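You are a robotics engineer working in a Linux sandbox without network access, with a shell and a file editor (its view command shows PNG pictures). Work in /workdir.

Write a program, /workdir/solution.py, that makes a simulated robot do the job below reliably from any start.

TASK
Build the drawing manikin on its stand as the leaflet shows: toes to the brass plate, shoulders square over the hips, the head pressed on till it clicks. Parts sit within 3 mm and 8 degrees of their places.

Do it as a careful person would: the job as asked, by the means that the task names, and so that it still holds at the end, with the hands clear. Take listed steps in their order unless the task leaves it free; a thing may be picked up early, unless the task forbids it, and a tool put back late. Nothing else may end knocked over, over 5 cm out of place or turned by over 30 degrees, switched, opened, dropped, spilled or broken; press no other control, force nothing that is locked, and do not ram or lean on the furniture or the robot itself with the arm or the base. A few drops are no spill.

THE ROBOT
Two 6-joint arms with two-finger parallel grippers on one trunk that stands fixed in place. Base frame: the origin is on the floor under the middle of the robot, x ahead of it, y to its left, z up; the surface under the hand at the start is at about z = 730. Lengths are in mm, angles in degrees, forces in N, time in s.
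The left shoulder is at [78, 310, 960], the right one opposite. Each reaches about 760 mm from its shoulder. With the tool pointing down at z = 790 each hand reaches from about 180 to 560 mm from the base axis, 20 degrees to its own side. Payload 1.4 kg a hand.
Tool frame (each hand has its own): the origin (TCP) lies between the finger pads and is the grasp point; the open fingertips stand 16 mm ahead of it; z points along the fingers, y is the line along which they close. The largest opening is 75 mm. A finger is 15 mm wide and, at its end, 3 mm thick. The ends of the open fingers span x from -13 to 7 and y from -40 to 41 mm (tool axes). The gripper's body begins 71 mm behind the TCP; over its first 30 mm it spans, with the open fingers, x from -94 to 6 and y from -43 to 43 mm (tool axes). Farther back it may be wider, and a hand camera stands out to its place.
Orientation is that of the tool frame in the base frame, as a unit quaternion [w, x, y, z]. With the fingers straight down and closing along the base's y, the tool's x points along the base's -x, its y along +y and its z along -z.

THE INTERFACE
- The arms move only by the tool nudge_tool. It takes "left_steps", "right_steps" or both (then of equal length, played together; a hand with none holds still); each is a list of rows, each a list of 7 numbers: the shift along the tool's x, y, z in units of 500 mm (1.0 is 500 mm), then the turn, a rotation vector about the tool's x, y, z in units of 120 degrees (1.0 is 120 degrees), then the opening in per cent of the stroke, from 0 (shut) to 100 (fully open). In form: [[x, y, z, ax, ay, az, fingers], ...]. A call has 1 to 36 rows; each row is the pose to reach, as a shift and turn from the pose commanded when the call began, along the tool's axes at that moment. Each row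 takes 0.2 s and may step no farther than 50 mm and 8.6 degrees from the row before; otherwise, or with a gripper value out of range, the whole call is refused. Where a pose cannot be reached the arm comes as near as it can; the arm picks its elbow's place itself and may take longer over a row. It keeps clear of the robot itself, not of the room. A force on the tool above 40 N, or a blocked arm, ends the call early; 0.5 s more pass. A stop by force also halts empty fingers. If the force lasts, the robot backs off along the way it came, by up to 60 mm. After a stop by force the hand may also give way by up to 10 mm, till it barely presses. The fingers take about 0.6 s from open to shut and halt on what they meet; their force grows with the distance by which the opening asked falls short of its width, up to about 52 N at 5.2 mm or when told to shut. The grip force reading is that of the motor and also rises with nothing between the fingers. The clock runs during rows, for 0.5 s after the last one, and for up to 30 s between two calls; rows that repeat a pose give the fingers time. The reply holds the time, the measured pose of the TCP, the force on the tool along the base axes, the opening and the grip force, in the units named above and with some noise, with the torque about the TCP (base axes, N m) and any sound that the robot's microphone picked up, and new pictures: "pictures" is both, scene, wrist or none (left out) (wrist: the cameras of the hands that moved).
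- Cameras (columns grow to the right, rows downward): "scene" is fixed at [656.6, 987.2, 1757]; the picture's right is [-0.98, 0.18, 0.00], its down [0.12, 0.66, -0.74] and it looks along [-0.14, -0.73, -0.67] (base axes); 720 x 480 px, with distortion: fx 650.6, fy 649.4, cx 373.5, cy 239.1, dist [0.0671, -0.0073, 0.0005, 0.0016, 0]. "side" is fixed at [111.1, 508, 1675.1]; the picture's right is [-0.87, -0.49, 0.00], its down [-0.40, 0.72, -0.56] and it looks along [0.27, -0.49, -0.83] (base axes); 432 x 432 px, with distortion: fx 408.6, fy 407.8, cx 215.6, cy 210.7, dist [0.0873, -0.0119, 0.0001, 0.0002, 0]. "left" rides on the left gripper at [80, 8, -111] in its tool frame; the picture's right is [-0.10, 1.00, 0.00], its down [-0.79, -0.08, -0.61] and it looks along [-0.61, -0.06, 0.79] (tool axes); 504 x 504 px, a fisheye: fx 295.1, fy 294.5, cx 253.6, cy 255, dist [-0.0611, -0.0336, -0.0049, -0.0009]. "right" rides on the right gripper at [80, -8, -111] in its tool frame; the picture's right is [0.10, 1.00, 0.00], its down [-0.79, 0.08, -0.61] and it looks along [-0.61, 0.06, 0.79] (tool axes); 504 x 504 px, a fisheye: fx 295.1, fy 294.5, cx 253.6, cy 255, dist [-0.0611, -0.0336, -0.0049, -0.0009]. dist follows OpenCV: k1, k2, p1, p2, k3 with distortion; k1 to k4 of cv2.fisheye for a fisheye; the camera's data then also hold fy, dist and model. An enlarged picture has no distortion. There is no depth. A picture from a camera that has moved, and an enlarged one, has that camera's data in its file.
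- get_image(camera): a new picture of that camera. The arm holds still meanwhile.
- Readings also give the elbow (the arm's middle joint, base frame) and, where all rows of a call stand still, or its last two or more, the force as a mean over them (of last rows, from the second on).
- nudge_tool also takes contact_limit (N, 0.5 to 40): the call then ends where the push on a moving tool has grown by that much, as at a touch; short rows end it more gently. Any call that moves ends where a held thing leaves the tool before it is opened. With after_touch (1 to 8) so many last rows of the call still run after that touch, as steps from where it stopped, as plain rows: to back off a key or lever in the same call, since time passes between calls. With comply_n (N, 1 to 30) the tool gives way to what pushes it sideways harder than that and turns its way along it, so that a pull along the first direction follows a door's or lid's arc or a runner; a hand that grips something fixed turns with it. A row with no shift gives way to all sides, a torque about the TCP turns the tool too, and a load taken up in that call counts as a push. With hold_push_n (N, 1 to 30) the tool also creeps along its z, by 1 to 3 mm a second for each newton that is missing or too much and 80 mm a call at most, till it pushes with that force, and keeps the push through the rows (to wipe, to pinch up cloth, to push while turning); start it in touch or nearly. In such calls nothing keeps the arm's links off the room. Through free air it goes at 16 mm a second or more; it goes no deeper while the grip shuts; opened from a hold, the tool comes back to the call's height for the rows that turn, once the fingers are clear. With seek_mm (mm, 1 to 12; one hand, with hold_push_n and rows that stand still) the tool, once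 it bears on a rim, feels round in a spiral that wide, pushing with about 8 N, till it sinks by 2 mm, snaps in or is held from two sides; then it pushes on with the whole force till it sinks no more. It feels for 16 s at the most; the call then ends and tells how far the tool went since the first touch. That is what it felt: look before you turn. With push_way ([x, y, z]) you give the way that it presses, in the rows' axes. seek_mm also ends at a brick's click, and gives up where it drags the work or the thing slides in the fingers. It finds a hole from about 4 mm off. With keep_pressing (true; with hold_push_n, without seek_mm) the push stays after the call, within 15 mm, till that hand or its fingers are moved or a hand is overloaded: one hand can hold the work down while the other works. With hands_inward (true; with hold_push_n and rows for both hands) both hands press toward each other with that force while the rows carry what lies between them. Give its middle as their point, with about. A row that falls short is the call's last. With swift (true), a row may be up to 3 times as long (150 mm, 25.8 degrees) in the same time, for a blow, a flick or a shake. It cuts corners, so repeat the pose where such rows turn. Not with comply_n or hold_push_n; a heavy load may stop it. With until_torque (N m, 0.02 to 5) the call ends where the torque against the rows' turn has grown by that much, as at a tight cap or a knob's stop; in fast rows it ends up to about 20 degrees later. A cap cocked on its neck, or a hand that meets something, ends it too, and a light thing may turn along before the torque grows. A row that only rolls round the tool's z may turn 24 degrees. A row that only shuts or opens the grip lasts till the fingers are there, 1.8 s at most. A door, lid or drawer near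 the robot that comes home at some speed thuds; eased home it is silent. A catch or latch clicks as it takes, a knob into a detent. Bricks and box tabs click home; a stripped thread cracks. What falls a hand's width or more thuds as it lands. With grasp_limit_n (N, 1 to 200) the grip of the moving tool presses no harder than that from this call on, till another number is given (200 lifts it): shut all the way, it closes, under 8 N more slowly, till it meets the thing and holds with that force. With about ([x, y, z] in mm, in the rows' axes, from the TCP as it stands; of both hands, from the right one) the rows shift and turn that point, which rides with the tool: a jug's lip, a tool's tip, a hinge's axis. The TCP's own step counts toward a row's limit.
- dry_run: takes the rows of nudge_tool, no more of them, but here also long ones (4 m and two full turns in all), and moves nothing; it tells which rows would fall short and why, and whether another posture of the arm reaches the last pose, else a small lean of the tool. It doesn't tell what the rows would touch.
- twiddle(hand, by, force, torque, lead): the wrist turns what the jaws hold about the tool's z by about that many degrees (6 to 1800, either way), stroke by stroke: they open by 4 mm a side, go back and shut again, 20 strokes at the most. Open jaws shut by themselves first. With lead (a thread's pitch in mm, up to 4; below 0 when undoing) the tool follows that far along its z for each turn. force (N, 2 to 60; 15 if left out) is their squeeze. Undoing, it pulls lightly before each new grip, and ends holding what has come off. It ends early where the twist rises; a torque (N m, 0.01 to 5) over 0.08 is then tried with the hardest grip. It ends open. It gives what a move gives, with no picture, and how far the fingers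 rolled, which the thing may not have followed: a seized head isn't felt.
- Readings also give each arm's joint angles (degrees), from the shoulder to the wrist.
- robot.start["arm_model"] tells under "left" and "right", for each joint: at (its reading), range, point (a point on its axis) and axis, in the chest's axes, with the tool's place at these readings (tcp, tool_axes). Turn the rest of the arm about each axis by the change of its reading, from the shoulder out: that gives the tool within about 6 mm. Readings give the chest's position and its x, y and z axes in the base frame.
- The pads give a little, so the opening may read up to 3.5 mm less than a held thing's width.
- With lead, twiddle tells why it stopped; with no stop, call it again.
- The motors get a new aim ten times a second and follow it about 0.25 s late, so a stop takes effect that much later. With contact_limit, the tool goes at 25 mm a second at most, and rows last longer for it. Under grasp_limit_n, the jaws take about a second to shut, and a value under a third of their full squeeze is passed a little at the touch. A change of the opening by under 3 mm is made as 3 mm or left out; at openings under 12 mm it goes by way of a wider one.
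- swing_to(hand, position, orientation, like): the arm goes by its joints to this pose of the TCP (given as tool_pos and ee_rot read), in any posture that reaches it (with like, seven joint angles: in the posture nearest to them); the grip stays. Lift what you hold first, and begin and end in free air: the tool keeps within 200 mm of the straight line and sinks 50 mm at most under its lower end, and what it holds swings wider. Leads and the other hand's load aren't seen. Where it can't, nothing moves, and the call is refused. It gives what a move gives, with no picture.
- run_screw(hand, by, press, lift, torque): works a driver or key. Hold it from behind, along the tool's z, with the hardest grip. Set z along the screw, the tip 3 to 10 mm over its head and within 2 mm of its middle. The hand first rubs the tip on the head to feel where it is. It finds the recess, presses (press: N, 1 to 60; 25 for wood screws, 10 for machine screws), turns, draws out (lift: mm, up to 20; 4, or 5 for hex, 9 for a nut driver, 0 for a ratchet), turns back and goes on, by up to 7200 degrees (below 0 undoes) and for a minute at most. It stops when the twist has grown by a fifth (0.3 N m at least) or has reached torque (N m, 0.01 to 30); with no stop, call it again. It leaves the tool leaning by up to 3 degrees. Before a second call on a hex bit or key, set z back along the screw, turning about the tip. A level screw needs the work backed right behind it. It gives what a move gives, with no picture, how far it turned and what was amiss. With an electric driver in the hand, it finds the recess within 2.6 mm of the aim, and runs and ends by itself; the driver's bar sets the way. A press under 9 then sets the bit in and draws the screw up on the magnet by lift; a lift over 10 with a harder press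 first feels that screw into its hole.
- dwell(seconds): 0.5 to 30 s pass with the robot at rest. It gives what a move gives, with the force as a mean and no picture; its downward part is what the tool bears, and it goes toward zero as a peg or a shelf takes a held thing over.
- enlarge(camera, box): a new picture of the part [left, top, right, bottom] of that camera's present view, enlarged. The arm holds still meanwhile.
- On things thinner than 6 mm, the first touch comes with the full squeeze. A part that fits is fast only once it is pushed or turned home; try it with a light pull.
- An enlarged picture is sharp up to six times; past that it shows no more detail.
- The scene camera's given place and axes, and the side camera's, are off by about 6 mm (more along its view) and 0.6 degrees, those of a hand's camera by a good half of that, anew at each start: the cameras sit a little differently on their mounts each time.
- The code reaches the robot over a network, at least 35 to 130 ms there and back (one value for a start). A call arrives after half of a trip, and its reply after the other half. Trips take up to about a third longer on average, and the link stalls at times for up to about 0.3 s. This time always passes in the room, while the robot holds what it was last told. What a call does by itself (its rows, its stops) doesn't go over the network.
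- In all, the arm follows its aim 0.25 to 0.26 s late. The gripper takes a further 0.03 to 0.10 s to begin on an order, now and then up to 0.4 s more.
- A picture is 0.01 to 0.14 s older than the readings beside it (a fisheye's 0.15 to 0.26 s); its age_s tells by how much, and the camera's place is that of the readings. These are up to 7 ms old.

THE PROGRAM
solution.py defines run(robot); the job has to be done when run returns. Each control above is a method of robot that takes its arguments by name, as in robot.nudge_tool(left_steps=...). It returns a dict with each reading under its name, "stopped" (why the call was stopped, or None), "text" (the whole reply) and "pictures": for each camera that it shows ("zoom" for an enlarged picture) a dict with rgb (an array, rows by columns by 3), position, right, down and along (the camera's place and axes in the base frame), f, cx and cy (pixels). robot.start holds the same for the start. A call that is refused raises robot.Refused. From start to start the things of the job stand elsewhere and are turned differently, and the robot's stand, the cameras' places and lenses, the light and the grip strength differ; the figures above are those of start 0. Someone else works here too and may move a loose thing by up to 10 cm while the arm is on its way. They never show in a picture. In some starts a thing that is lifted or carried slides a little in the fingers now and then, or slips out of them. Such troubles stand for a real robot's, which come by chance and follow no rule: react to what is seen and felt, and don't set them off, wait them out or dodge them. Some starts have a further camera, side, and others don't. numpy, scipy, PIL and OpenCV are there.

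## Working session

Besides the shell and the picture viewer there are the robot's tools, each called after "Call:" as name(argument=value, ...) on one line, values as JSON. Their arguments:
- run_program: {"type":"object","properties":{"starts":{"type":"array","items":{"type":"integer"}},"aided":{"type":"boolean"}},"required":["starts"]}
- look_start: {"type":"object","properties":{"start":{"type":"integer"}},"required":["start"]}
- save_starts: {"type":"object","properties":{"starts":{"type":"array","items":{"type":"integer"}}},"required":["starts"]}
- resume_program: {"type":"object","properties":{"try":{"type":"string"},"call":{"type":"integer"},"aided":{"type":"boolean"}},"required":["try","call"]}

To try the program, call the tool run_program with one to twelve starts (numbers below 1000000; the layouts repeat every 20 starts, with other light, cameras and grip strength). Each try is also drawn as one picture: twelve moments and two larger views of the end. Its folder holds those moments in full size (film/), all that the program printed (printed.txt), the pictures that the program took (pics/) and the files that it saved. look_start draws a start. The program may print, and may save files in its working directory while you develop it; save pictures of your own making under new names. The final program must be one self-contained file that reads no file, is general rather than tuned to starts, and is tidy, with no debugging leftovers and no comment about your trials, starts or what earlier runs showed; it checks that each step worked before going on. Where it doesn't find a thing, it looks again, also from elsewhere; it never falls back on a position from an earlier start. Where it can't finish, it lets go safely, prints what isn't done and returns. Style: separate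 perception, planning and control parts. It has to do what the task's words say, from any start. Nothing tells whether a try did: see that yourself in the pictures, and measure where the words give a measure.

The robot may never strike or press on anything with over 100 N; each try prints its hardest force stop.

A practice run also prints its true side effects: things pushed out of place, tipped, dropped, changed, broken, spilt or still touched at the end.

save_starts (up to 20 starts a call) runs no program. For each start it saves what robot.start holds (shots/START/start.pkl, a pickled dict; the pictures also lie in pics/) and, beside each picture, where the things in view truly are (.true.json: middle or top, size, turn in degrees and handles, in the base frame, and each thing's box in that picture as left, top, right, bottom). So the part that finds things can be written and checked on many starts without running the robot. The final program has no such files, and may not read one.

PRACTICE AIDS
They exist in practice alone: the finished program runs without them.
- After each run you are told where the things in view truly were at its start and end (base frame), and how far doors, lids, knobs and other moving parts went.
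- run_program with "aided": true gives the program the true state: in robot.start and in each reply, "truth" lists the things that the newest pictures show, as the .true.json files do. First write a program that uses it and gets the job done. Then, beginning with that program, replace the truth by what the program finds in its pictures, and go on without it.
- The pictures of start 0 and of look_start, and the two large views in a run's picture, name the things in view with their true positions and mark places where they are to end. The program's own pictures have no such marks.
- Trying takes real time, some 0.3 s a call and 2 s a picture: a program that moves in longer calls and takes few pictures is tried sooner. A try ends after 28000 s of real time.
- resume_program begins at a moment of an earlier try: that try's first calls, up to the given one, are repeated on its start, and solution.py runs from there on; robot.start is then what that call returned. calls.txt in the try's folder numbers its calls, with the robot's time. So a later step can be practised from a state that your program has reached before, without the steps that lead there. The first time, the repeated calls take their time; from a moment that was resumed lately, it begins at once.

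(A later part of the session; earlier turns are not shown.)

```bash
cd /workdir && ls && wc -l src/* && cat src/a_geom.py src/b_model.py
```

```text
P1.json
__pycache__
ba.py
build.sh
campo.pkl
creepdata.pkl
dev.py
devlib.py
devrun.py
fing.py
fr.py
kfit.py
kin0.py
land.pkl
lib0.py
lib1.py
mont.py
o1.txt
o2.txt
old
pics
plot.py
runs
s1.txt
s2.txt
sba.json
sba.py
shapes_fit.py
shots
solution.py
src
src_v1
src_v2
src_v3
start0
t1.py
t10.py
t11.py
t12.py
t13.py
t14.py
t15.py
t16.py
t17.py
t18.py
t19.py
t2.py
t20.py
t21.py
t22.py
t23.py
t24.py
t25.py
t2_after.txt
t2_before.txt
t3.py
t4.py
t5.py
t6.py
t7.py
t8.py
t9.py
v
x1.py
x10.py
x2.py
x3.py
x4.py
x5.py
x6.py
x7.py
x8.py
x9.py
   96 src/a_geom.py
  227 src/b_model.py
  213 src/c_vision.py
  291 src/d_belief.py
  133 src/e_world.py
  335 src/f_plan.py
  157 src/g_arm.py
  412 src/h_job.py
 1864 total
import contextlib
import itertools

import cv2
import numpy as np
from scipy.ndimage import minimum_filter
from scipy.spatial import cKDTree
from scipy.spatial.transform import Rotation

# ======================================================================================
# Geometry. Frames are 4x4 matrices, or stacks of them; lengths in mm, angles in degrees.
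# ======================================================================================

RAD = np.pi / 180
X, Y, Z = np.eye(3)
inv = np.linalg.inv


def frame(at=(0, 0, 0), turn=(0, 0, 0)):
    """The frame with this origin and rotation vector."""
    at, turn = np.broadcast_arrays(np.asarray(at, float), np.asarray(turn, float))
    T = np.zeros(at.shape[:-1] + (4, 4))
    T[..., :3, :3] = Rotation.from_rotvec(turn.reshape(-1, 3) * RAD).as_matrix().reshape(at.shape + (3,))
    T[..., :3, 3] = at
    T[..., 3, 3] = 1
    return T


def turned(axis, angle):
    return frame(turn=np.multiply.outer(angle, axis))


def moved(axis, length):
    return frame(np.multiply.outer(length, axis))


def twist(T):
    """Shift and rotation vector of a frame."""
    turn = Rotation.from_matrix(T[..., :3, :3].reshape(-1, 3, 3)).as_rotvec(degrees=True)
    return np.concatenate([T[..., :3, 3], turn.reshape(T.shape[:-2] + (3,))], -1)


def apply(T, points):
    return np.asarray(points, float) @ T[:3, :3].T + T[:3, 3]


def origin(T):
    return T[..., :3, 3]


def norm(v):
    return np.linalg.norm(v, axis=-1)


def unit(v):
    return v / np.maximum(norm(v), 1e-9)[..., None]


def ramp(x, low, high):
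    """0 at low, 1 at high."""
    return np.clip((x - low) / (high - low), 0, 1)


def adjoint(T):
    """Carries a small motion given in frame T into the frame that T is given in."""
    R = T[:3, :3]
    A = np.zeros((6, 6))
    A[:3, :3] = A[3:, 3:] = R
    A[:3, 3:] = np.cross(origin(T), R.T).T * RAD
    return A


def difference(T, goal):
    """Shift and turn, along the base axes, from a frame to a goal."""
    return np.concatenate([origin(goal) - origin(T), twist(goal @ inv(T))[..., 3:]], -1)


def between(T, goal, shares):
    steps = np.multiply.outer(shares, difference(T, goal))
    out = frame(turn=steps[..., 3:]) @ T
    out[..., :3, 3] = origin(T) + steps[..., :3]
    return out


def heading(T):
    return np.arctan2(T[..., 1, 0], T[..., 0, 0]) / RAD


def tilt(T):
    return np.arccos(np.clip(T[..., 2, 2], -1, 1)) / RAD


def wrap(angle, period=360):
    return (angle + period / 2) % period - period / 2


# ======================================================================================
# Models: the shapes of the manikin's parts and of the gripper, and the arm's kinematics.
# ======================================================================================

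WOOD, STEEL, WALNUT, BRASS, DARK = range(5)


class Shape:
    """A solid made of lofts, each a stack of closed rings of one material."""

    def __init__(self, *lofts, spacing=3.5):
        points, edges, sides, normals, centres, materials, skin = [], [], [], [], [], [], []
        self.cells = []
        first_point = first_face = 0
        for rings, material in lofts:
            count, around = rings.shape[:2]
            ends = [np.broadcast_to(ring.mean(0), (1, around, 3)) for ring in (rings[0], rings[-1])]
            capped = np.concatenate([ends[0], rings, ends[1]])
            a, d = capped[:-1], capped[1:]
            b, c = np.roll(a, -1, 1), np.roll(d, -1, 1)
            normal = unit(np.cross(c - a, d - b)).reshape(-1, 3)
            centre = ((a + b + c + d) / 4).reshape(-1, 3)
            point = np.arange(count * around).reshape(count, around)
            face = np.arange((count + 1) * around).reshape(count + 1, around)
            edge = np.c_[np.r_[point.ravel(), point[:-1].ravel()],
                         np.r_[np.roll(point, -1, 1).ravel(), point[1:].ravel()]]
            side = np.c_[np.r_[face[:-1].ravel(), np.roll(face[1:-1], 1, 1).ravel()],
                         np.r_[face[1:].ravel(), face[1:-1].ravel()]]
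            convex = ((centre[side[:, 1]] - centre[side[:, 0]])
                      * (normal[side[:, 1]] - normal[side[:, 0]])).sum(1) > -1e-9
            points.append(rings.reshape(-1, 3))
            edges.append(edge[convex] + first_point)
            sides.append(side[convex] + first_face)
            normals.append(normal)
            centres.append(centre)
            materials.append(np.full(convex.sum(), material))
            skin.append(capped)
            self.cells += [(first_point + i * around, first_point + (i + 2) * around, material)
                           for i in range(count - 1)]
            first_point += point.size
            first_face += face.size
        self.points, self.edges, self.sides, self.normals, self.centres, self.materials = map(
            np.concatenate, (points, edges, sides, normals, centres, materials))
        self.middle = (self.points.max(0) + self.points.min(0)) / 2
        self.skin = np.concatenate([covering(rings, spacing) for rings in skin])


def covering(rings, spacing):
    """Points about evenly spread over a loft."""
    def filled(rows):
        longest = norm(np.diff(rows, axis=0)).max(1)
        return np.concatenate([np.linspace(a, b, int(length / spacing * 2) + 1, endpoint=False)
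                               for a, b, length in zip(rows, rows[1:], longest)])

    rings = filled(rings).swapaxes(0, 1)
    points = filled(np.r_[rings, rings[:1]]).reshape(-1, 3)
    return points[np.unique(np.round(points / spacing), axis=0, return_index=True)[1]]


def loft(profile, material=WOOD, square=2.0, at=np.eye(4), around=28):
    """Rings from rows (z, radius) or (z, half depth, half width); square is the superellipse's power."""
    profile = np.asarray(profile, float)
    angle = (np.arange(around) + 0.5) * 2 * np.pi / around
    x, y = (np.sign(f) * np.abs(f) ** (2 / np.reshape(square, (-1, 1))) for f in (np.cos(angle), np.sin(angle)))
    rings = np.stack([profile[:, 1:2] * x, profile[:, -1:] * y, profile[:, :1] * np.ones(around)], -1)
    return apply(at, rings), material


def ball(centre, radius, low, high, at=np.eye(4)):
    """The slice of a sphere between two heights."""
    angle = np.linspace(*np.arcsin(np.clip((np.array([low, high]) - centre) / radius, -0.995, 0.995)), 8)
    return loft(np.c_[centre + radius * np.sin(angle), radius * np.cos(angle)], at=at)


def pin(seat, length=14):
    return loft([(0, 3), (length - 1.2, 3), (length, 1.8)], STEEL, at=seat, around=16)


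def block(sections, material=DARK):
    """Rectangular rings from rows (z, least x, most x, least y, most y)."""
    return np.array([[(x0, y0, z), (x1, y0, z), (x1, y1, z), (x0, y1, z)]
                     for z, x0, x1, y0, y1 in sections], float), material


class Kind:
    """A kind of part. Its origin is the mouth of its socket, z runs up the socket and x to its back.

    seats: where the next parts' origins come to lie. pin: how far the pins stand out from them.
    period: the turn about z after which it looks the same (0 if round).
    grips: rows (height, how far beyond the TCP its axis lies, width, yaws of the hand or None for any).
    squeeze: how hard it is held (N).
    """

    def __init__(self, name, lofts, seats=(), pin_length=14, period=0, grips=(), squeeze=40):
        self.name, self.seats, self.pin, self.period = name, seats, pin_length, period
        self.grips, self.squeeze = grips, squeeze
        self.shape = Shape(*lofts, *(pin(seat, pin_length) for seat in seats if pin_length))

    def standing(self, step):
        """Its upright poses on level ground, so many degrees apart."""
        return turned(Z, np.arange(0, self.period or 1, step))

    def lying(self, step):
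        """Its poses on level ground when it has fallen over: those in which its middle is lowest."""
        tips = turned(Y, np.arange(70, 111))
        poses = tips @ self.standing(5)[:, None]
        ground = (poses[..., 2, :3] @ self.shape.points.T).min(-1)
        height = poses[..., 2, :3] @ self.shape.skin.mean(0) - ground
        stable = height == minimum_filter(height, (19, 41), mode=("wrap", "nearest"))
        stable &= height < height[:, [0, -1]].min(1, keepdims=True) - 0.12
        poses = moved(Z, -ground[stable]) @ poses[stable]
        return (turned(Z, np.arange(0, 360, step))[:, None] @ poses).reshape(-1, 4, 4)


SHOULDERS = [frame((0, side * 39, 52), (-side * 30, 0, 0)) for side in (1, -1)]
STAND = Kind("stand", [loft([(6, 60), (17.5, 60), (22, 55)], WALNUT, around=64),
                       block([(z, -49, -37, -20, 20) for z in (22, 22.6)], BRASS)],
             seats=[frame((0, side * 18, 22)) for side in (1, -1)], period=360)
SHIN = Kind("shin", [loft([(0, 9), (15.8, 8.9), (22, 7.1), (34.8, 8.2), (57.8, 11.05), (70, 9.65)]),
                     ball(78, 10, 70, 86),
                     loft([(6.2, 3, 6), (7, 4.75, 7.75), (8.7, 5.5, 8.5), (29.4, 5.5, 8.5), (31.1, 4.75, 7.75),
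                           (31.9, 3, 6)], square=5, at=frame((0, 0, 5.5), (0, -90, 0)))],
            seats=[moved(Z, 86)], period=360, grips=[(58, 2, 22, None), (58, 8, 22, None)])
THIGH = Kind("thigh", [loft([(0, 9.4), (30, 12.3), (51.6, 13.4), (62, 11.3)]), ball(68.85, 11.6, 62, 78)],
             seats=[moved(Z, 78)], grips=[(49, 2, 27, None), (49, 8, 27, None)])
HIPS = Kind("hips", [loft([(0, 16.75, 27.9), (3, 18.95, 31.3), (14.1, 19, 31.2), (29.9, 16.5, 27.2), (36, 14.1, 23.1)],
                          square=2.6, around=40)],
            seats=[moved(Z, 36)], pin_length=34, period=180,
            grips=[(17, 4, 63, (0, 180)), (17, 4, 38, (90, -90))])
WAIST = Kind("waist", [loft([(0, 13.1), (4.4, 15.2), (9, 15.9), (13.6, 15.2), (18, 13.1)])],
             seats=[moved(Z, 18)], pin_length=0, grips=[(13, 8, 32, None)])
CHEST = Kind("chest", [loft([(0, 15, 23.7), (26.5, 19.35, 30.05), (47.7, 20.45, 31.9), (58.9, 18, 27.9),
                             (63.9, 11.1, 16.8)], square=2.6, around=40),
                       loft([(63.9, 7.3), (72, 7.3)]),
                       *(ball(0, 11, -11, 8, at=shoulder) for shoulder in SHOULDERS)],
             seats=[shoulder @ moved(Z, 8) for shoulder in SHOULDERS] + [moved(Z, 72)], period=180,
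             grips=[(85.5, 7, 6, None)])
HEAD = Kind("head", [loft([(0, 6.9), (4, 10.4), (16.2, 14.45), (29.5, 16), (36.7, 13.6), (41.4, 9.2), (44, 2.9)])],
            grips=[(30, 6, 32, None)])
UPPER_ARM = Kind("upper arm", [loft([(0, 8.55), (16.8, 9.7), (42.3, 8.05)]), ball(49, 7.9, 42.3, 55)],
                 seats=[moved(Z, 55)], grips=[(32, 4, 19, None)])
FOREARM = Kind("forearm", [loft([(0, 7.66), (14, 8.28), (42, 5.94)])],
               seats=[moved(Z, 42)], grips=[(29, 4, 15, None)])
HAND = Kind("hand", [loft([(0, 6.09), (4.8, 7), (15.85, 6.7)]),
                     loft([(13.85, 2.75, 6.31), (22.2, 5.12, 10.42), (34.16, 5, 10.1), (44, 3.17, 5.61)])],
            period=180, grips=[(33, 4, 10, (90, -90)), (33, 4, 21, (0, 180))], squeeze=14)
PARTS = [SHIN, THIGH, HIPS, WAIST, CHEST, HEAD, UPPER_ARM, FOREARM, HAND]

# The gripper, in the tool's frame. Rows of the finger: z, least x, most x, thickness.
FINGER_ROWS = [(-66, -91.5, 6, 24), (-50, -63.1, 5.9, 23.5), (-35, -43.4, 5.3, 17.9), (-20, -32.3, 6, 10.7),
               (-6, -23.4, 5.5, 6.6), (6, -14.7, 6.2, 4.3), (13, -8.1, 6.8, 2.5), (15.7, -5.7, 4, 2.4)]
FINGERS = {side: Shape(block([(z, x0, x1, *sorted((side * 0.4, side * thick))) for z, x0, x1, thick in FINGER_ROWS]),
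                       spacing=5) for side in (1, -1)}
PALM = Shape(block([(z, -94, 6, -45, 45) for z in (-92, -64)]),
             loft([(-160, 31), (-92, 31)], DARK, at=moved(X, -44), around=12),
             block([(z, -14, 66, -9, 9) for z in (-117, -105)]),
             block([(z, 66, 96, -22, 22) for z in (-127, -97)]), spacing=10)
STROKE, EMPTY = 75.0, 1.5  # the fingers' widest opening, and that under which they hold nothing


class Linkage:
    """The six joints of one arm. Every method also takes stacks of joint angles or frames."""

    MOVING = [0, 1, 3, 4, 5, 6]

    def __init__(self, start, side):
        model = start["arm_model"][side]
        chest = frame(start["chest position"])
        chest[:3, :3] = Rotation.from_matrix(np.transpose(start["chest axes"])).as_matrix()
        self.zero, limits, points, axes = (np.array(model[key], float)[self.MOVING]
                                           for key in ("at", "range", "point", "axis"))
        self.low, self.high = limits.T
        self.points, self.axes = apply(chest, points), unit(axes @ chest[:3, :3].T)
        self.screws = np.zeros((6, 4, 4))
        self.screws[:, :3, :3] = np.cross(np.eye(3), self.axes[:, None])
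        self.screws[:, :3, 3] = np.cross(self.points, self.axes)
        tool = frame(model["tcp"])
        tool[:3, :3] = Rotation.from_matrix(np.transpose(model["tool_axes"])).as_matrix()
        self.tool = chest @ tool

    def chain(self, joints):
        """The tool's frame, and a point on and the direction of each joint's axis."""
        T = np.broadcast_to(np.eye(4), joints.shape[:-1] + (4, 4))
        points, axes = [], []
        for i, screw in enumerate(self.screws):
            points.append(T[..., :3, :3] @ self.points[i] + origin(T))
            axes.append(T[..., :3, :3] @ self.axes[i])
            angle = (joints[..., i] - self.zero[i])[..., None, None] * RAD
            T = T @ (np.eye(4) + np.sin(angle) * screw + (1 - np.cos(angle)) * (screw @ screw))
        return T @ self.tool, np.stack(points, -2), np.stack(axes, -2)

    def pose(self, joints):
        return self.chain(joints)[0]

    def jacobian(self, joints, point=(0, 0, 0)):
        """How a point of the tool shifts and turns, along the base axes, per degree of each joint."""
        T, points, axes = self.chain(joints)
        arm = origin(T @ frame(point))[..., None, :] - points
        return np.concatenate([np.cross(axes, arm) * RAD, axes], -1).swapaxes(-1, -2)

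    def load(self, joints):
        """Roughly the torque (N m) that the arm's own weight puts on each joint."""
        T, points, axes = self.chain(joints)
        masses = np.array([0, 0.45, 0.5, 0.4, 0.35, 0.7])
        centres = points.copy()
        centres[..., 1:3, :] = (points[..., 1:3, :] + points[..., 2:4, :]) / 2
        centres[..., 5, :] = origin(T @ frame((-44, 0, -100)))
        carried = np.triu(np.ones((6, 6))) * masses
        moments = carried @ centres - carried.sum(1)[:, None] * points
        return (np.cross(moments, -9.81e-3 * Z) * axes).sum(-1)

    def solve(self, goal, seed, rounds=25):
        """Joint angles that bring the tool to the goal, and by how much they miss it."""
        joints = np.array(np.broadcast_to(seed, goal.shape[:-2] + (6,)))
        weight = np.array([1, 1, 1, 4, 4, 4])
        for _ in range(rounds):
            error = difference(self.pose(joints), goal) * weight
            if np.abs(error).max() < 2e-3:
                break
            J = self.jacobian(joints) * weight[:, None]
            Jt = J.swapaxes(-1, -2)
            step = np.linalg.solve(Jt @ J + 0.02 * np.eye(6), Jt @ error[..., None])[..., 0]
            step /= np.maximum(np.abs(step).max(-1, keepdims=True) / 20, 1)
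            joints = np.clip(joints + step, self.low, self.high)
        return joints, norm(error)
```

```bash
cd /workdir && cat src/f_plan.py src/g_arm.py
```

```text
# ======================================================================================
# Planning: clearances, routes, grasps and viewpoints.
# ======================================================================================

FAR = 45.0
LINK_RADIUS = 42.0
LIFT, HOVER = 40.0, 22.0
PITCHES = (50, 57, 42, 64, 72, 33, 80, 90, 105, -90, -75, -105)
LOOKOUTS = [((340, 170, 980), 0, 30), ((340, 130, 1000), 25, 25), ((370, 330, 960), -35, 32), ((340, 290, 1020), 0, 30),
            ((300, 60, 930), -15, 20), ((330, 260, 900), 10, 22)]  # for the left hand: place, yaw and pitch


class Trouble(Exception):
    """A step that cannot be done."""


class Slot:
    """A place in the manikin: the kind of part that goes there, and the seats (slot, index) it rests on."""

    def __init__(self, name, kind, *seats, over=0.0):
        self.name, self.kind, self.seats, self.over = name, kind, seats, over
        self.pin = seats[0][0].kind.pin - over if seats else 0
        self.part = None

    def carrier(self):
        """The part that takes this one along when it moves."""
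        below = self.seats[0][0]
        while len(self.seats) > 1 and below.seats:
            below = below.seats[0][0]
        return below.part

    def approach(self):
        """From the seat to where the part is well over its pin."""
        return self.ideal()[:3, 2] * (self.pin + HOVER / 2)

    def ideal(self):
        """Where the part's origin is in a manikin that stands quite straight."""
        if not self.seats:
            return self.part.pose
        frames = [slot.ideal() @ slot.kind.seats[index] @ moved(Z, self.over) for slot, index in self.seats]
        return between(frames[0], frames[-1], 0.5)

    def target(self):
        """Where the part's origin has to be, given where the parts under it are now."""
        frames = [slot.part.pose @ slot.kind.seats[index] @ moved(Z, self.over) for slot, index in self.seats]
        if len(frames) == 1:
            return frames[0]
        base = self.carrier().pose
        first, second = (origin(inv(base) @ T @ moved(Z, self.pin)) for T in frames)
        across = first - second
        return base @ frame((first + second) / 2 - self.pin * Z, Z * np.arctan2(-across[0], across[1]) / RAD)

    def error(self, part):
        """The part's shift and turn from its place, less any turn that leaves it the same."""
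        error = twist(inv(self.target()) @ part.pose)
        error[5] = wrap(error[5], part.kind.period) if part.kind.period else 0
        return error


def sits(error, share=1.0):
    """Whether a part that is so far from its place is within that share of the tolerance."""
    return norm(error[:3]) < 3 * share and norm(error[3:]) < 8 * share


def leaflet():
    """The stand, and the slots in the order in which the leaflet fills them."""
    def pair(name, kind, seats):
        return [Slot(f"{side} {name}", kind, seat) for side, seat in zip(("right", "left"), seats)]

    stand = Slot("stand", STAND)
    shins = pair("shin", SHIN, [(stand, 0), (stand, 1)])
    thighs = pair("thigh", THIGH, [(shin, 0) for shin in shins])
    hips = Slot("hips", HIPS, *[(thigh, 0) for thigh in thighs])
    waist = Slot("waist", WAIST, (hips, 0))
    chest = Slot("chest", CHEST, (hips, 0), over=origin(WAIST.seats[0])[2])
    head = Slot("head", HEAD, (chest, 2))
    arms = pair("upper arm", UPPER_ARM, [(chest, 0), (chest, 1)])
    forearms = pair("forearm", FOREARM, [(arm, 0) for arm in arms])
    hands = pair("hand", HAND, [(forearm, 0) for forearm in forearms])
    return stand, [*shins, *thighs, hips, waist, chest, head, *arms, *forearms, *hands]


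def attitude(yaw, pitch):
    """The tool pointing down, swung forward by pitch and then about the vertical by yaw."""
    return turned(Z, yaw) @ turned(Y, 180 - np.asarray(pitch))


def gripper_skin(width):
    return np.concatenate([PALM.skin] + [shape.skin + side * width / 2 * Y for side, shape in FINGERS.items()])


def link_points(hand, joints):
    """Points along the forearm and the wrist."""
    points = hand.linkage.chain(hand.true_joints(joints))[1]
    shares = np.linspace(0, 1, 6)[:, None]
    return np.concatenate([points[..., 2:3, :] * (1 - shares) + points[..., 3:4, :] * shares, points[..., 4:, :]], -2)


def strain(hand, joints):
    """Grows as joints near their ends, the elbow straightens or the wrist's axes line up."""
    margin = np.minimum(joints - hand.linkage.low, hand.linkage.high - joints)
    return (ramp(margin, 14, 0) ** 2).sum(-1) * 8 + 8 * ramp(joints[..., 2], 65, 25) ** 2 \
        + 6 * ramp(np.abs(joints[..., 4] - 90), 55, 85) ** 2


class Room:
    """What one hand has to keep clear of."""

    def __init__(self, world, hand, without=(), other_at=None):
        self.hand, self.floor = hand, origin(world.board.pose)[2]
        things = [part for part in world.parts if part not in without and part is not hand.held]
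        points = [apply(part.pose, part.shape.skin) for part in things]
        self.things = cKDTree(np.concatenate([np.zeros((1, 3)), world.pegs] + points))
        self.back, self.span = world.high[0] + 70, (world.low[1] - 55, world.high[1] + 55)
        other = world.other(hand)
        joints, width, carried = other_at or (other.joints, other.width, other.carried())
        self.links = cKDTree(link_points(other, joints))
        self.gripper = cKDTree(apply(other.tool_at(joints), np.r_[gripper_skin(width), carried]))

    def distance(self, points, radius=0.0, ease=1.0):
        """How far the nearest of these points is from anything, up to FAR; their heights count ease-fold."""
        height = points[:, 2] - self.floor
        bound = FAR + radius
        return min((height * ease).min(), bound, (self.back + 0.6 * height - points[:, 0]).min(),
                   self.things.query(points, distance_upper_bound=bound)[0].min(),
                   self.gripper.query(points, distance_upper_bound=bound + 10)[0].min() - 10,
                   self.links.query(points[::3], distance_upper_bound=bound + LINK_RADIUS)[0].min() - LINK_RADIUS
                   ) - radius

    def straying(self, joints):
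        """How far the hand reaches down beside the parts' area, where other things may stand."""
        points = apply(self.hand.tool_at(joints), PALM.skin)
        beside = np.maximum(self.span[0] - points[:, 1], points[:, 1] - self.span[1])
        return max(np.minimum(beside, self.floor + 170 - points[:, 2]).max(), 0)

    def clearance(self, joints, skin, reaching=False):
        """For each posture of the arm, how far it and these points on its tool are from anything.

        Fingertips that are reaching for a part may come close to the board.
        """
        ease = 1 + 3 * reaching * ramp(skin[:, 2], -20, 10)
        return np.array([min(self.distance(apply(tool, skin), ease=ease), self.distance(links, LINK_RADIUS))
                         for tool, links in zip(self.hand.tool_at(joints), link_points(self.hand, joints))])


def joint_line(hand, start, stop, spacing):
    """Postures between two, such that the hand goes about that far from one to the next."""
    a, b = hand.linkage.pose(np.array([start, stop]))
    gap = difference(a, b)
    length = max(norm(gap[:3]), 3 * norm(gap[3:]), 3 * np.abs(stop - start).max())
    return np.linspace(start, stop, int(length / spacing) + 2)


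def plan_route(world, hand, goal):
    """Postures that lead from the present one to the goal, well clear of everything."""
    room = Room(world, hand)
    skin = np.r_[gripper_skin(hand.width), hand.carried()]
    ends = np.array([hand.joints, goal])
    out = hand.outward
    offsets = np.array([(0, 0, 0), (0, 0, 40), (0, 0, 90), (0, 0, 150), (-50, 0, 30), (-110, 0, 60), (-150, 0, 130),
                        (-30, 70 * out, 40), (-90, 110 * out, 90)], float)
    needs = np.minimum(room.clearance(ends, skin) - 1.5, 24)
    stubs = []
    for end, need in zip(ends, needs):
        vias, miss = hand.solve(frame(offsets) @ hand.tool_at(end), end)
        stubs.append([])
        for via, length in zip(vias[miss < 25], norm(offsets[miss < 25])):
            clear = room.clearance(joint_line(hand, end, via, 18), skin)
            if clear.min() >= need:
                stubs[-1].append((via, length, clear[-1]))
    pairs = sorted(itertools.product(*stubs), key=lambda pair: pair[0][1] + pair[1][1])
    best, route = 8.0, None
    for (first, _, first_clear), (second, _, second_clear) in pairs:
        if min(first_clear, second_clear) > best:
            clear = room.clearance(joint_line(hand, first, second, 22), skin).min()
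            if clear > best:
                best, route = clear, [first, second, goal]
            if best >= 22:
                break
    if route is None:
        raise Trouble(f"the {hand.side} hand finds no clear way")
    return route


class Stance:
    """A way for a hand to stand around a part: where its tool is, and along which line it comes and goes."""

    def __init__(self, grasp, joints, way, width, opening, cost):
        self.grasp, self.joints, self.way = grasp, joints, way
        self.width, self.opening, self.cost = width, opening, cost


def underside(part, pose):
    return apply(pose, part.shape.points)[:, 2].min()


def stances(world, hand, part, pose, lift, grasps, width, most_strain=6):
    """For each grasp (the tool in the part's frame), the stance around the part at this pose, or None.

    The hand has to reach as well when the part is lifted from there.
    """
    room = Room(world, hand, without=[part])
    room.floor = min(room.floor, underside(part, pose))
    joints, miss = hand.solve(pose @ grasps, hand.home)
    lifted, short = hand.solve(frame(lift) @ pose @ grasps, joints)
    strains = np.maximum(strain(hand, joints), strain(hand, lifted))
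    own = cKDTree(part.shape.skin)
    top = part.shape.points[:, 2].max()
    found = [None] * len(grasps)
    for i in np.flatnonzero((np.maximum(miss, short) < 0.5) & (strains < most_strain)):
        options = []
        for opening in np.unique(np.minimum([width + 12, width + 22], STROKE)):
            skin = gripper_skin(opening)
            around = min(room.clearance(joints[i:i + 1], skin, reaching=True)[0],
                         own.query(apply(grasps[i], skin), distance_upper_bound=FAR)[0].min() + 5)
            options.append((around, opening, skin))
        around, opening, skin = max(options, key=lambda option: option[0])
        if around < 3:
            continue
        options = []
        for way in (-(width + 30) * grasps[i, :3, 2], (top - grasps[i, 2, 3] + 25) * Z,
                    unit(Z - grasps[i, :3, 2]) * (width + 45)):
            backed = frame(np.outer([0.3, 0.65, 1], way)) @ grasps[i]
            path, off = hand.solve(pose @ backed, joints[i])
            if off.max() < 0.5:
                clear = np.minimum(room.clearance(path, skin, reaching=True), [
                    own.query(apply(T, skin), distance_upper_bound=FAR)[0].min() + 6 for T in backed])
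                options.append((min(clear.min(), around, 16) + 0.1 * clear[-1], way))
        if options:
            clear, way = max(options, key=lambda option: option[0])
            cost = (strains[i] + 14 * ramp(clear, 20, 4) ** 2 + room.straying(joints[i]) / 8
                    + ((joints[i, 4] - 90) / 60) ** 2 + (joints[i, 0] / 50) ** 2)
            found[i] = Stance(grasps[i], joints[i], way, width, opening, cost)
    return found


def plan_transfer(world, part, start, goal, lift, pitches=PITCHES):
    """The hand and its stance around the part that suit best, both for taking it at start and leaving it at goal."""
    kind, best = part.kind, (np.inf,)
    for pitch, hand, (height, depth, width, sides) in itertools.product(pitches, world.hands, kind.grips):
        depth = max(depth, FINGER_ROWS[-1][0] + 2 + underside(part, start) - apply(start, height * Z)[2])
        penalty = ((pitch - 52) / 20) ** 2 + depth / 12 + 2 * ramp(hand.outward * origin(start)[1], 0, -100)
        if penalty >= best[0]:
            continue
        yaws = np.arange(-180, 180, 15) if sides is None else np.array(sides)
        grasps = moved(Z, height) @ attitude(yaws, pitch) @ frame((2, 0, -depth))
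        here = stances(world, hand, part, start, LIFT * Z, grasps, width)
        there = stances(world, hand, part, goal, lift, grasps, width) if any(here) else []
        for (i, pick), (j, place) in itertools.product(enumerate(here), enumerate(there)):
            if pick and place and (i == j or not kind.period) and pick.cost + place.cost + penalty < best[0]:
                best = (pick.cost + place.cost + penalty, hand, pick)
    if len(best) == 1:
        raise Trouble(f"no hand can take the {kind.name} to its place")
    return best[1:]


def plan_mounting(world, part, start, slot):
    """The transfer to a slot. The wrist can press the head home only if the hand is not too level."""
    pitches = [pitch for pitch in PITCHES if 0 < pitch <= (60 if slot.kind is HEAD else 90)]
    return plan_transfer(world, part, start, slot.ideal(), slot.approach(), pitches)


def free_poses(world, part):
    """Poses in which the part can be left on the board, each where there is most room; upright ones first."""
    others = [apply(other.pose, other.shape.skin) for other in world.parts if other is not part]
    others = cKDTree(np.concatenate([world.pegs] + others)[:, :2])
    places = np.array(list(itertools.product(*map(np.arange, world.low + 20, world.high - 20, (20, 20)))))
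    for rest in [*part.kind.standing(45), *part.kind.lying(45)]:
        middle = apply(rest, part.shape.middle)[:2]
        footprint = apply(rest, part.shape.skin[::5])[:, :2] - middle
        room = others.query(places[:, None] + footprint)[0].min(1)
        best = np.argmax(np.minimum(room, 30) - places[:, 0] / 20 - np.abs(places[:, 1]) / 100)
        if room[best] > 12:
            yield world.board.pose @ frame((*places[best] - middle, 0)) @ rest


def plan_detour(world, part, slot):
    """A pose on the board from which the part can go to its slot, and the hand and stance to bring it there."""
    for pose in free_poses(world, part):
        with contextlib.suppress(Trouble):
            first_leg = plan_transfer(world, part, part.pose, pose, LIFT * Z)
            plan_mounting(world, part, pose, slot)
            return pose, *first_leg
    raise Trouble(f"no hand can take the {part.kind.name} as it lies")


def plan_placing(world, hand, goal, lift):
    """How to turn the held part about its axis, which leaves it the same, and the hand's stance at the goal."""
    part = hand.held
    spins = np.arange(0, 360, part.kind.period or 15)
    grasps = turned(Z, spins) @ inv(part.pose) @ hand.tool.pose
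    found = stances(world, hand, part, goal, lift, grasps, hand.width + 1, most_strain=9)
    if not any(found):
        raise Trouble(f"the {hand.side} hand cannot set the {part.kind.name} down as it holds it")
    return min((pair for pair in zip(spins, found) if pair[1]), key=lambda pair: pair[1].cost)


def plan_hover(hand, tool, seed):
    """The posture with the tool at this pose, or drawn back a little toward the shoulder if that is far to reach."""
    inward = unit((hand.linkage.points[1] - origin(tool)) * [1, 1, 0])
    joints, miss = hand.solve(moved(inward, np.arange(0, 31, 5)) @ tool, seed)
    return joints[np.argmin(miss + np.maximum(strain(hand, joints), 3))]


def plan_watch(world, hand, spot, across=None, other_at=None, ignore=()):
    """A posture from which the hand's camera sees a spot closely, square to the direction across if one is given."""
    yaw, pitch, distance, lift = (grid.ravel() for grid in np.meshgrid(
        np.arange(-90, 91, 15), (35, 50, 62, 75), (190, 235, 290), (10, 25)))
    turn = attitude(yaw, pitch)
    sight = (turned(Z, yaw) @ turned(Y, lift))[:, :3, 0]
    eye = spot - distance[:, None] * sight
    tools = frame(eye) @ turn @ frame(-origin(hand.camera.rest))
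    joints, miss = hand.solve(tools, hand.home)
    seen = (inv(tools @ hand.camera.rest) @ np.r_[spot, 1])[:, :3]
    below = np.arctan2(-seen[:, 1], seen[:, 2]) / RAD
    cost = strain(hand, joints) + distance / 100 + ((below - 12) / 15) ** 2 + lift / 30
    if across is not None:
        cost += 12 * (sight @ unit(across)) ** 2
    room = Room(world, hand, other_at=other_at)
    blinds = Room(world, hand, without=ignore, other_at=other_at)
    skin = gripper_skin(STROKE)
    best = (np.inf, None)
    for i in np.argsort(cost):
        if miss[i] < 1 and cost[i] < best[0]:
            clear = room.clearance(joints[i:i + 1], skin)[0]
            line = np.linspace(eye[i], spot - 22 * sight[i], 30)
            hidden = min(blinds.things.query(line)[0].min(), blinds.gripper.query(line[:-5])[0].min())
            total = cost[i] + 6 * ramp(clear, 40, 22) + 5 * ramp(hidden, 16, 3) + room.straying(joints[i]) / 8
            if clear > 22 and total < best[0]:
                best = (total, joints[i])
    if best[1] is None:
        raise Trouble(f"the {hand.side} hand finds no place to look from")
    return best[1]


# ======================================================================================
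# Control 1: moving one arm, whose joints are soft and stick.
# ======================================================================================


class Arm:
    """A joint slips only once its command leads it by some way; under a lesser pull it creeps."""

    CREEP_PULL = np.array([0.33, 1.1, 0.45, 0.8, 0.5, 0.5])
    CREEP_RATE = np.array([0.023, 0.0072, 0.021, 0.005, 0.002, 0.006])  # per second
    LOAD_SHARE = np.array([0, 0.9, 0.6, 0.3, 0, 0])  # of the friction at the usual load
    USUAL_LOAD = np.array([1, 7, 4.7, 0.85, 1, 1])  # N m
    STIFFNESS = np.array([1.4, 1.4, 1.4, 0.17, 0.17, 0.17])  # N m per degree
    FELT = np.array([0.65, 0.65, 0.65, 0.07, 0.07, 0.07])  # the part of it that the force reading shows
    FOLD = np.array([0, -0.5, 1, -0.5, 0, 0])

    def __init__(self, robot, world, hand):
        self.robot, self.world, self.hand = robot, world, hand
        self.lead = np.array([[0.5, 1.3, 1.05, 1.45, 1.0, 0.85], [-0.5, -1.85, -1.45, -1.5, -1.0, -0.85]])
        self.fingers = 100.0
        self.reply = robot.start

    def take(self, reply):
        self.reply = reply
        for hand in self.world.hands:
            hand.take(reply)

    def send(self, commands, **options):
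        """Plays joint commands, one a row, as steps of the tool."""
        hand = self.hand
        rows, last = [], hand.command
        for command in commands:
            gap = difference(*hand.linkage.pose(np.array([last, command])))
            rows += list(np.linspace(last, command, int(max(norm(gap[:3]) / 45, norm(gap[3:]) / 7.5)) + 2)[1:])
            last = command
        for first in range(0, len(rows), 36):
            chunk = np.array(rows[first:first + 36])
            steps = twist(inv(hand.linkage.pose(hand.command)) @ hand.linkage.pose(chunk)) / ([500] * 3 + [120] * 3)
            steps = [[*map(float, step), self.fingers] for step in steps]
            try:
                reply = self.robot.nudge_tool(**{hand.side + "_steps": steps}, pictures="none", **options)
            except self.robot.Refused as refusal:
                raise Trouble(f"a move of the {hand.side} arm was refused: {refusal}") from refusal
            if reply["stopped"]:
                self.regain(reply)
                raise Trouble(f"the {hand.side} arm was stopped: {reply['stopped']}")
            hand.command = chunk[-1]
            self.take(reply)
        return self.reply

    def regain(self, reply):
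        """After a stop the command is unknown; a move to where the hand is makes it known again."""
        side = self.hand.side
        self.hand.command = self.hand.read(reply)
        with contextlib.suppress(self.robot.Refused):
            reply = self.robot.swing_to(hand=side, position=reply[side + "_tool_pos"],
                                        orientation=reply[side + "_ee_rot"], like=reply[side + "_joint angles"])
        self.take(reply)

    def steady(self):
        """Takes the pull off the joints, but for enough to keep the first one's backlash taken up."""
        pull = np.eye(6)[0] * np.copysign(0.2, self.hand.pull[0])
        for _ in range(3):
            self.send([self.hand.command_for(self.hand.joints, pull)])
            if abs(self.hand.pull[0]) > self.hand.TAUT:
                break

    def follow(self, postures, spacing=26):
        """Goes through the postures, each joint's command leading it by what its friction takes."""
        hand = self.hand
        commands, way, last = [], np.zeros(6), hand.joints
        for posture in postures:
            if np.abs(posture - last).max() > 0.02:
                change = posture - last
                way = np.sign(change) * (np.abs(change) > 0.15)
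                for joints in joint_line(hand, last, posture, spacing)[1:]:
                    friction = 1 + self.LOAD_SHARE * (np.abs(hand.linkage.load(joints)) / self.USUAL_LOAD - 1)
                    commands.append(hand.command_for(joints, np.select([way > 0, way < 0], self.lead) * friction))
                last = posture
        if commands:
            self.send(commands + commands[-1:] * 2 + [hand.command_for(last, np.eye(6)[0] * 0.25 * way[0])])
            short = np.clip(last - hand.joints, -0.6, 0.6) * (np.abs(change) > 1)
            self.lead += 0.15 * short * np.array([way > 0, way < 0])

    def travel(self, joints):
        self.follow(plan_route(self.world, self.hand, joints))

    def slide(self, goal, spacing=12):
        """A straight move of the tool, as far as the arm reaches; it ends some two millimetres off."""
        tool = self.hand.tool.pose
        count = int(norm(origin(goal) - origin(tool)) / 20) + 1
        joints, miss = self.hand.solve(between(tool, goal, np.arange(1, count + 1) / count), self.hand.joints)
        self.follow(joints[np.maximum.accumulate(miss) < 3], spacing)

    def fold_error(self):
        """By how much the motors' aims miss the command in the fold of the arm, as the force reading shows."""
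        hand = self.hand
        force_by_pull = -inv(hand.linkage.jacobian(hand.joints).T)[:3] * RAD * 1000 * self.FELT
        fold = force_by_pull @ self.FOLD
        return (self.reply[hand.side + "_wrist_force"] - force_by_pull @ hand.pull) @ fold / (fold @ fold)

    def lean(self, pull):
        """Puts a pull on the first three joints, turning the command as little as the wrist's joints allow."""
        hand = self.hand
        command = hand.command_for(hand.joints, np.r_[pull, 0, 0, 0] - 0.8 * self.fold_error() * self.FOLD)
        turns = hand.linkage.jacobian(hand.joints)[3:]
        wrist = np.linalg.solve(turns[:, 3:], turns @ (hand.command - command))
        command[3:] += np.clip(wrist, -self.CREEP_PULL[3:], self.CREEP_PULL[3:])
        self.send([command] * 3)

    def creep(self, point, goal, axis=Z, across=0.2, along=0.6):
        """Brings a point of the tool to a goal, slowly: across the axis sooner than along it.

        It gives up when a joint slips or when the point comes no nearer.
        """
        hand = self.hand
        distances = [np.inf] * 10
        while True:
            at = apply(hand.tool.pose, point)
            height = (goal - at) @ axis
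            aside = goal - at - height * axis
            distances.append(2 * norm(aside) + abs(height))
            if (norm(aside) < across and abs(height) < along) or min(distances[-10:]) > min(distances[:-10]) - 0.2:
                break
            way = aside + np.clip(height, -1, 1) * axis
            speeds = hand.linkage.jacobian(hand.true_joints(hand.joints), point)[:3] * self.CREEP_RATE
            velocity = speeds @ (hand.pull + self.fold_error() * self.FOLD)
            if velocity @ unit(way) > max(0.7 * norm(velocity), 0.02):
                self.send([hand.command] * int(np.clip(way @ velocity / (velocity @ velocity) - 0.5, 0.6, 6) / 0.2))
            else:
                pull = np.linalg.solve(speeds[:, :3], way)
                self.lean(pull / max(np.abs(pull / self.CREEP_PULL[:3]).max(), 3.5))
            if norm(apply(hand.tool.pose, point) - at) > 2:
                break
        self.steady()

    def press(self, tool, point, force):
        """Pulls at the joints so that a point of the tool, posed so, bears with this force on what it touches."""
        hand = self.hand
        joints = hand.solve(tool, hand.joints)[0]
        torque = force @ hand.linkage.jacobian(hand.true_joints(joints), point)[:3] / RAD / 1000
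        command = hand.command_for(joints, torque / self.STIFFNESS)
        return self.send(list(np.linspace(hand.command, command, 4)[1:]) + [command] * 2)

    def grip(self, width, **options):
        self.fingers = float(np.clip(width / STROKE * 100, 0, 100))
        return self.send([self.hand.command] * 4, **options)

    def picture(self, points=None, margin=10):
        """A view from this hand's camera: all of it, or enlarged around some points."""
        side = self.hand.side
        if points is None:
            return self.hand.view(self.robot.get_image(camera=side)["pictures"][side])
        reply = self.robot.enlarge(camera=side, box=self.hand.frame_around(points, margin))
        return self.hand.view(reply["pictures"]["zoom"])
```

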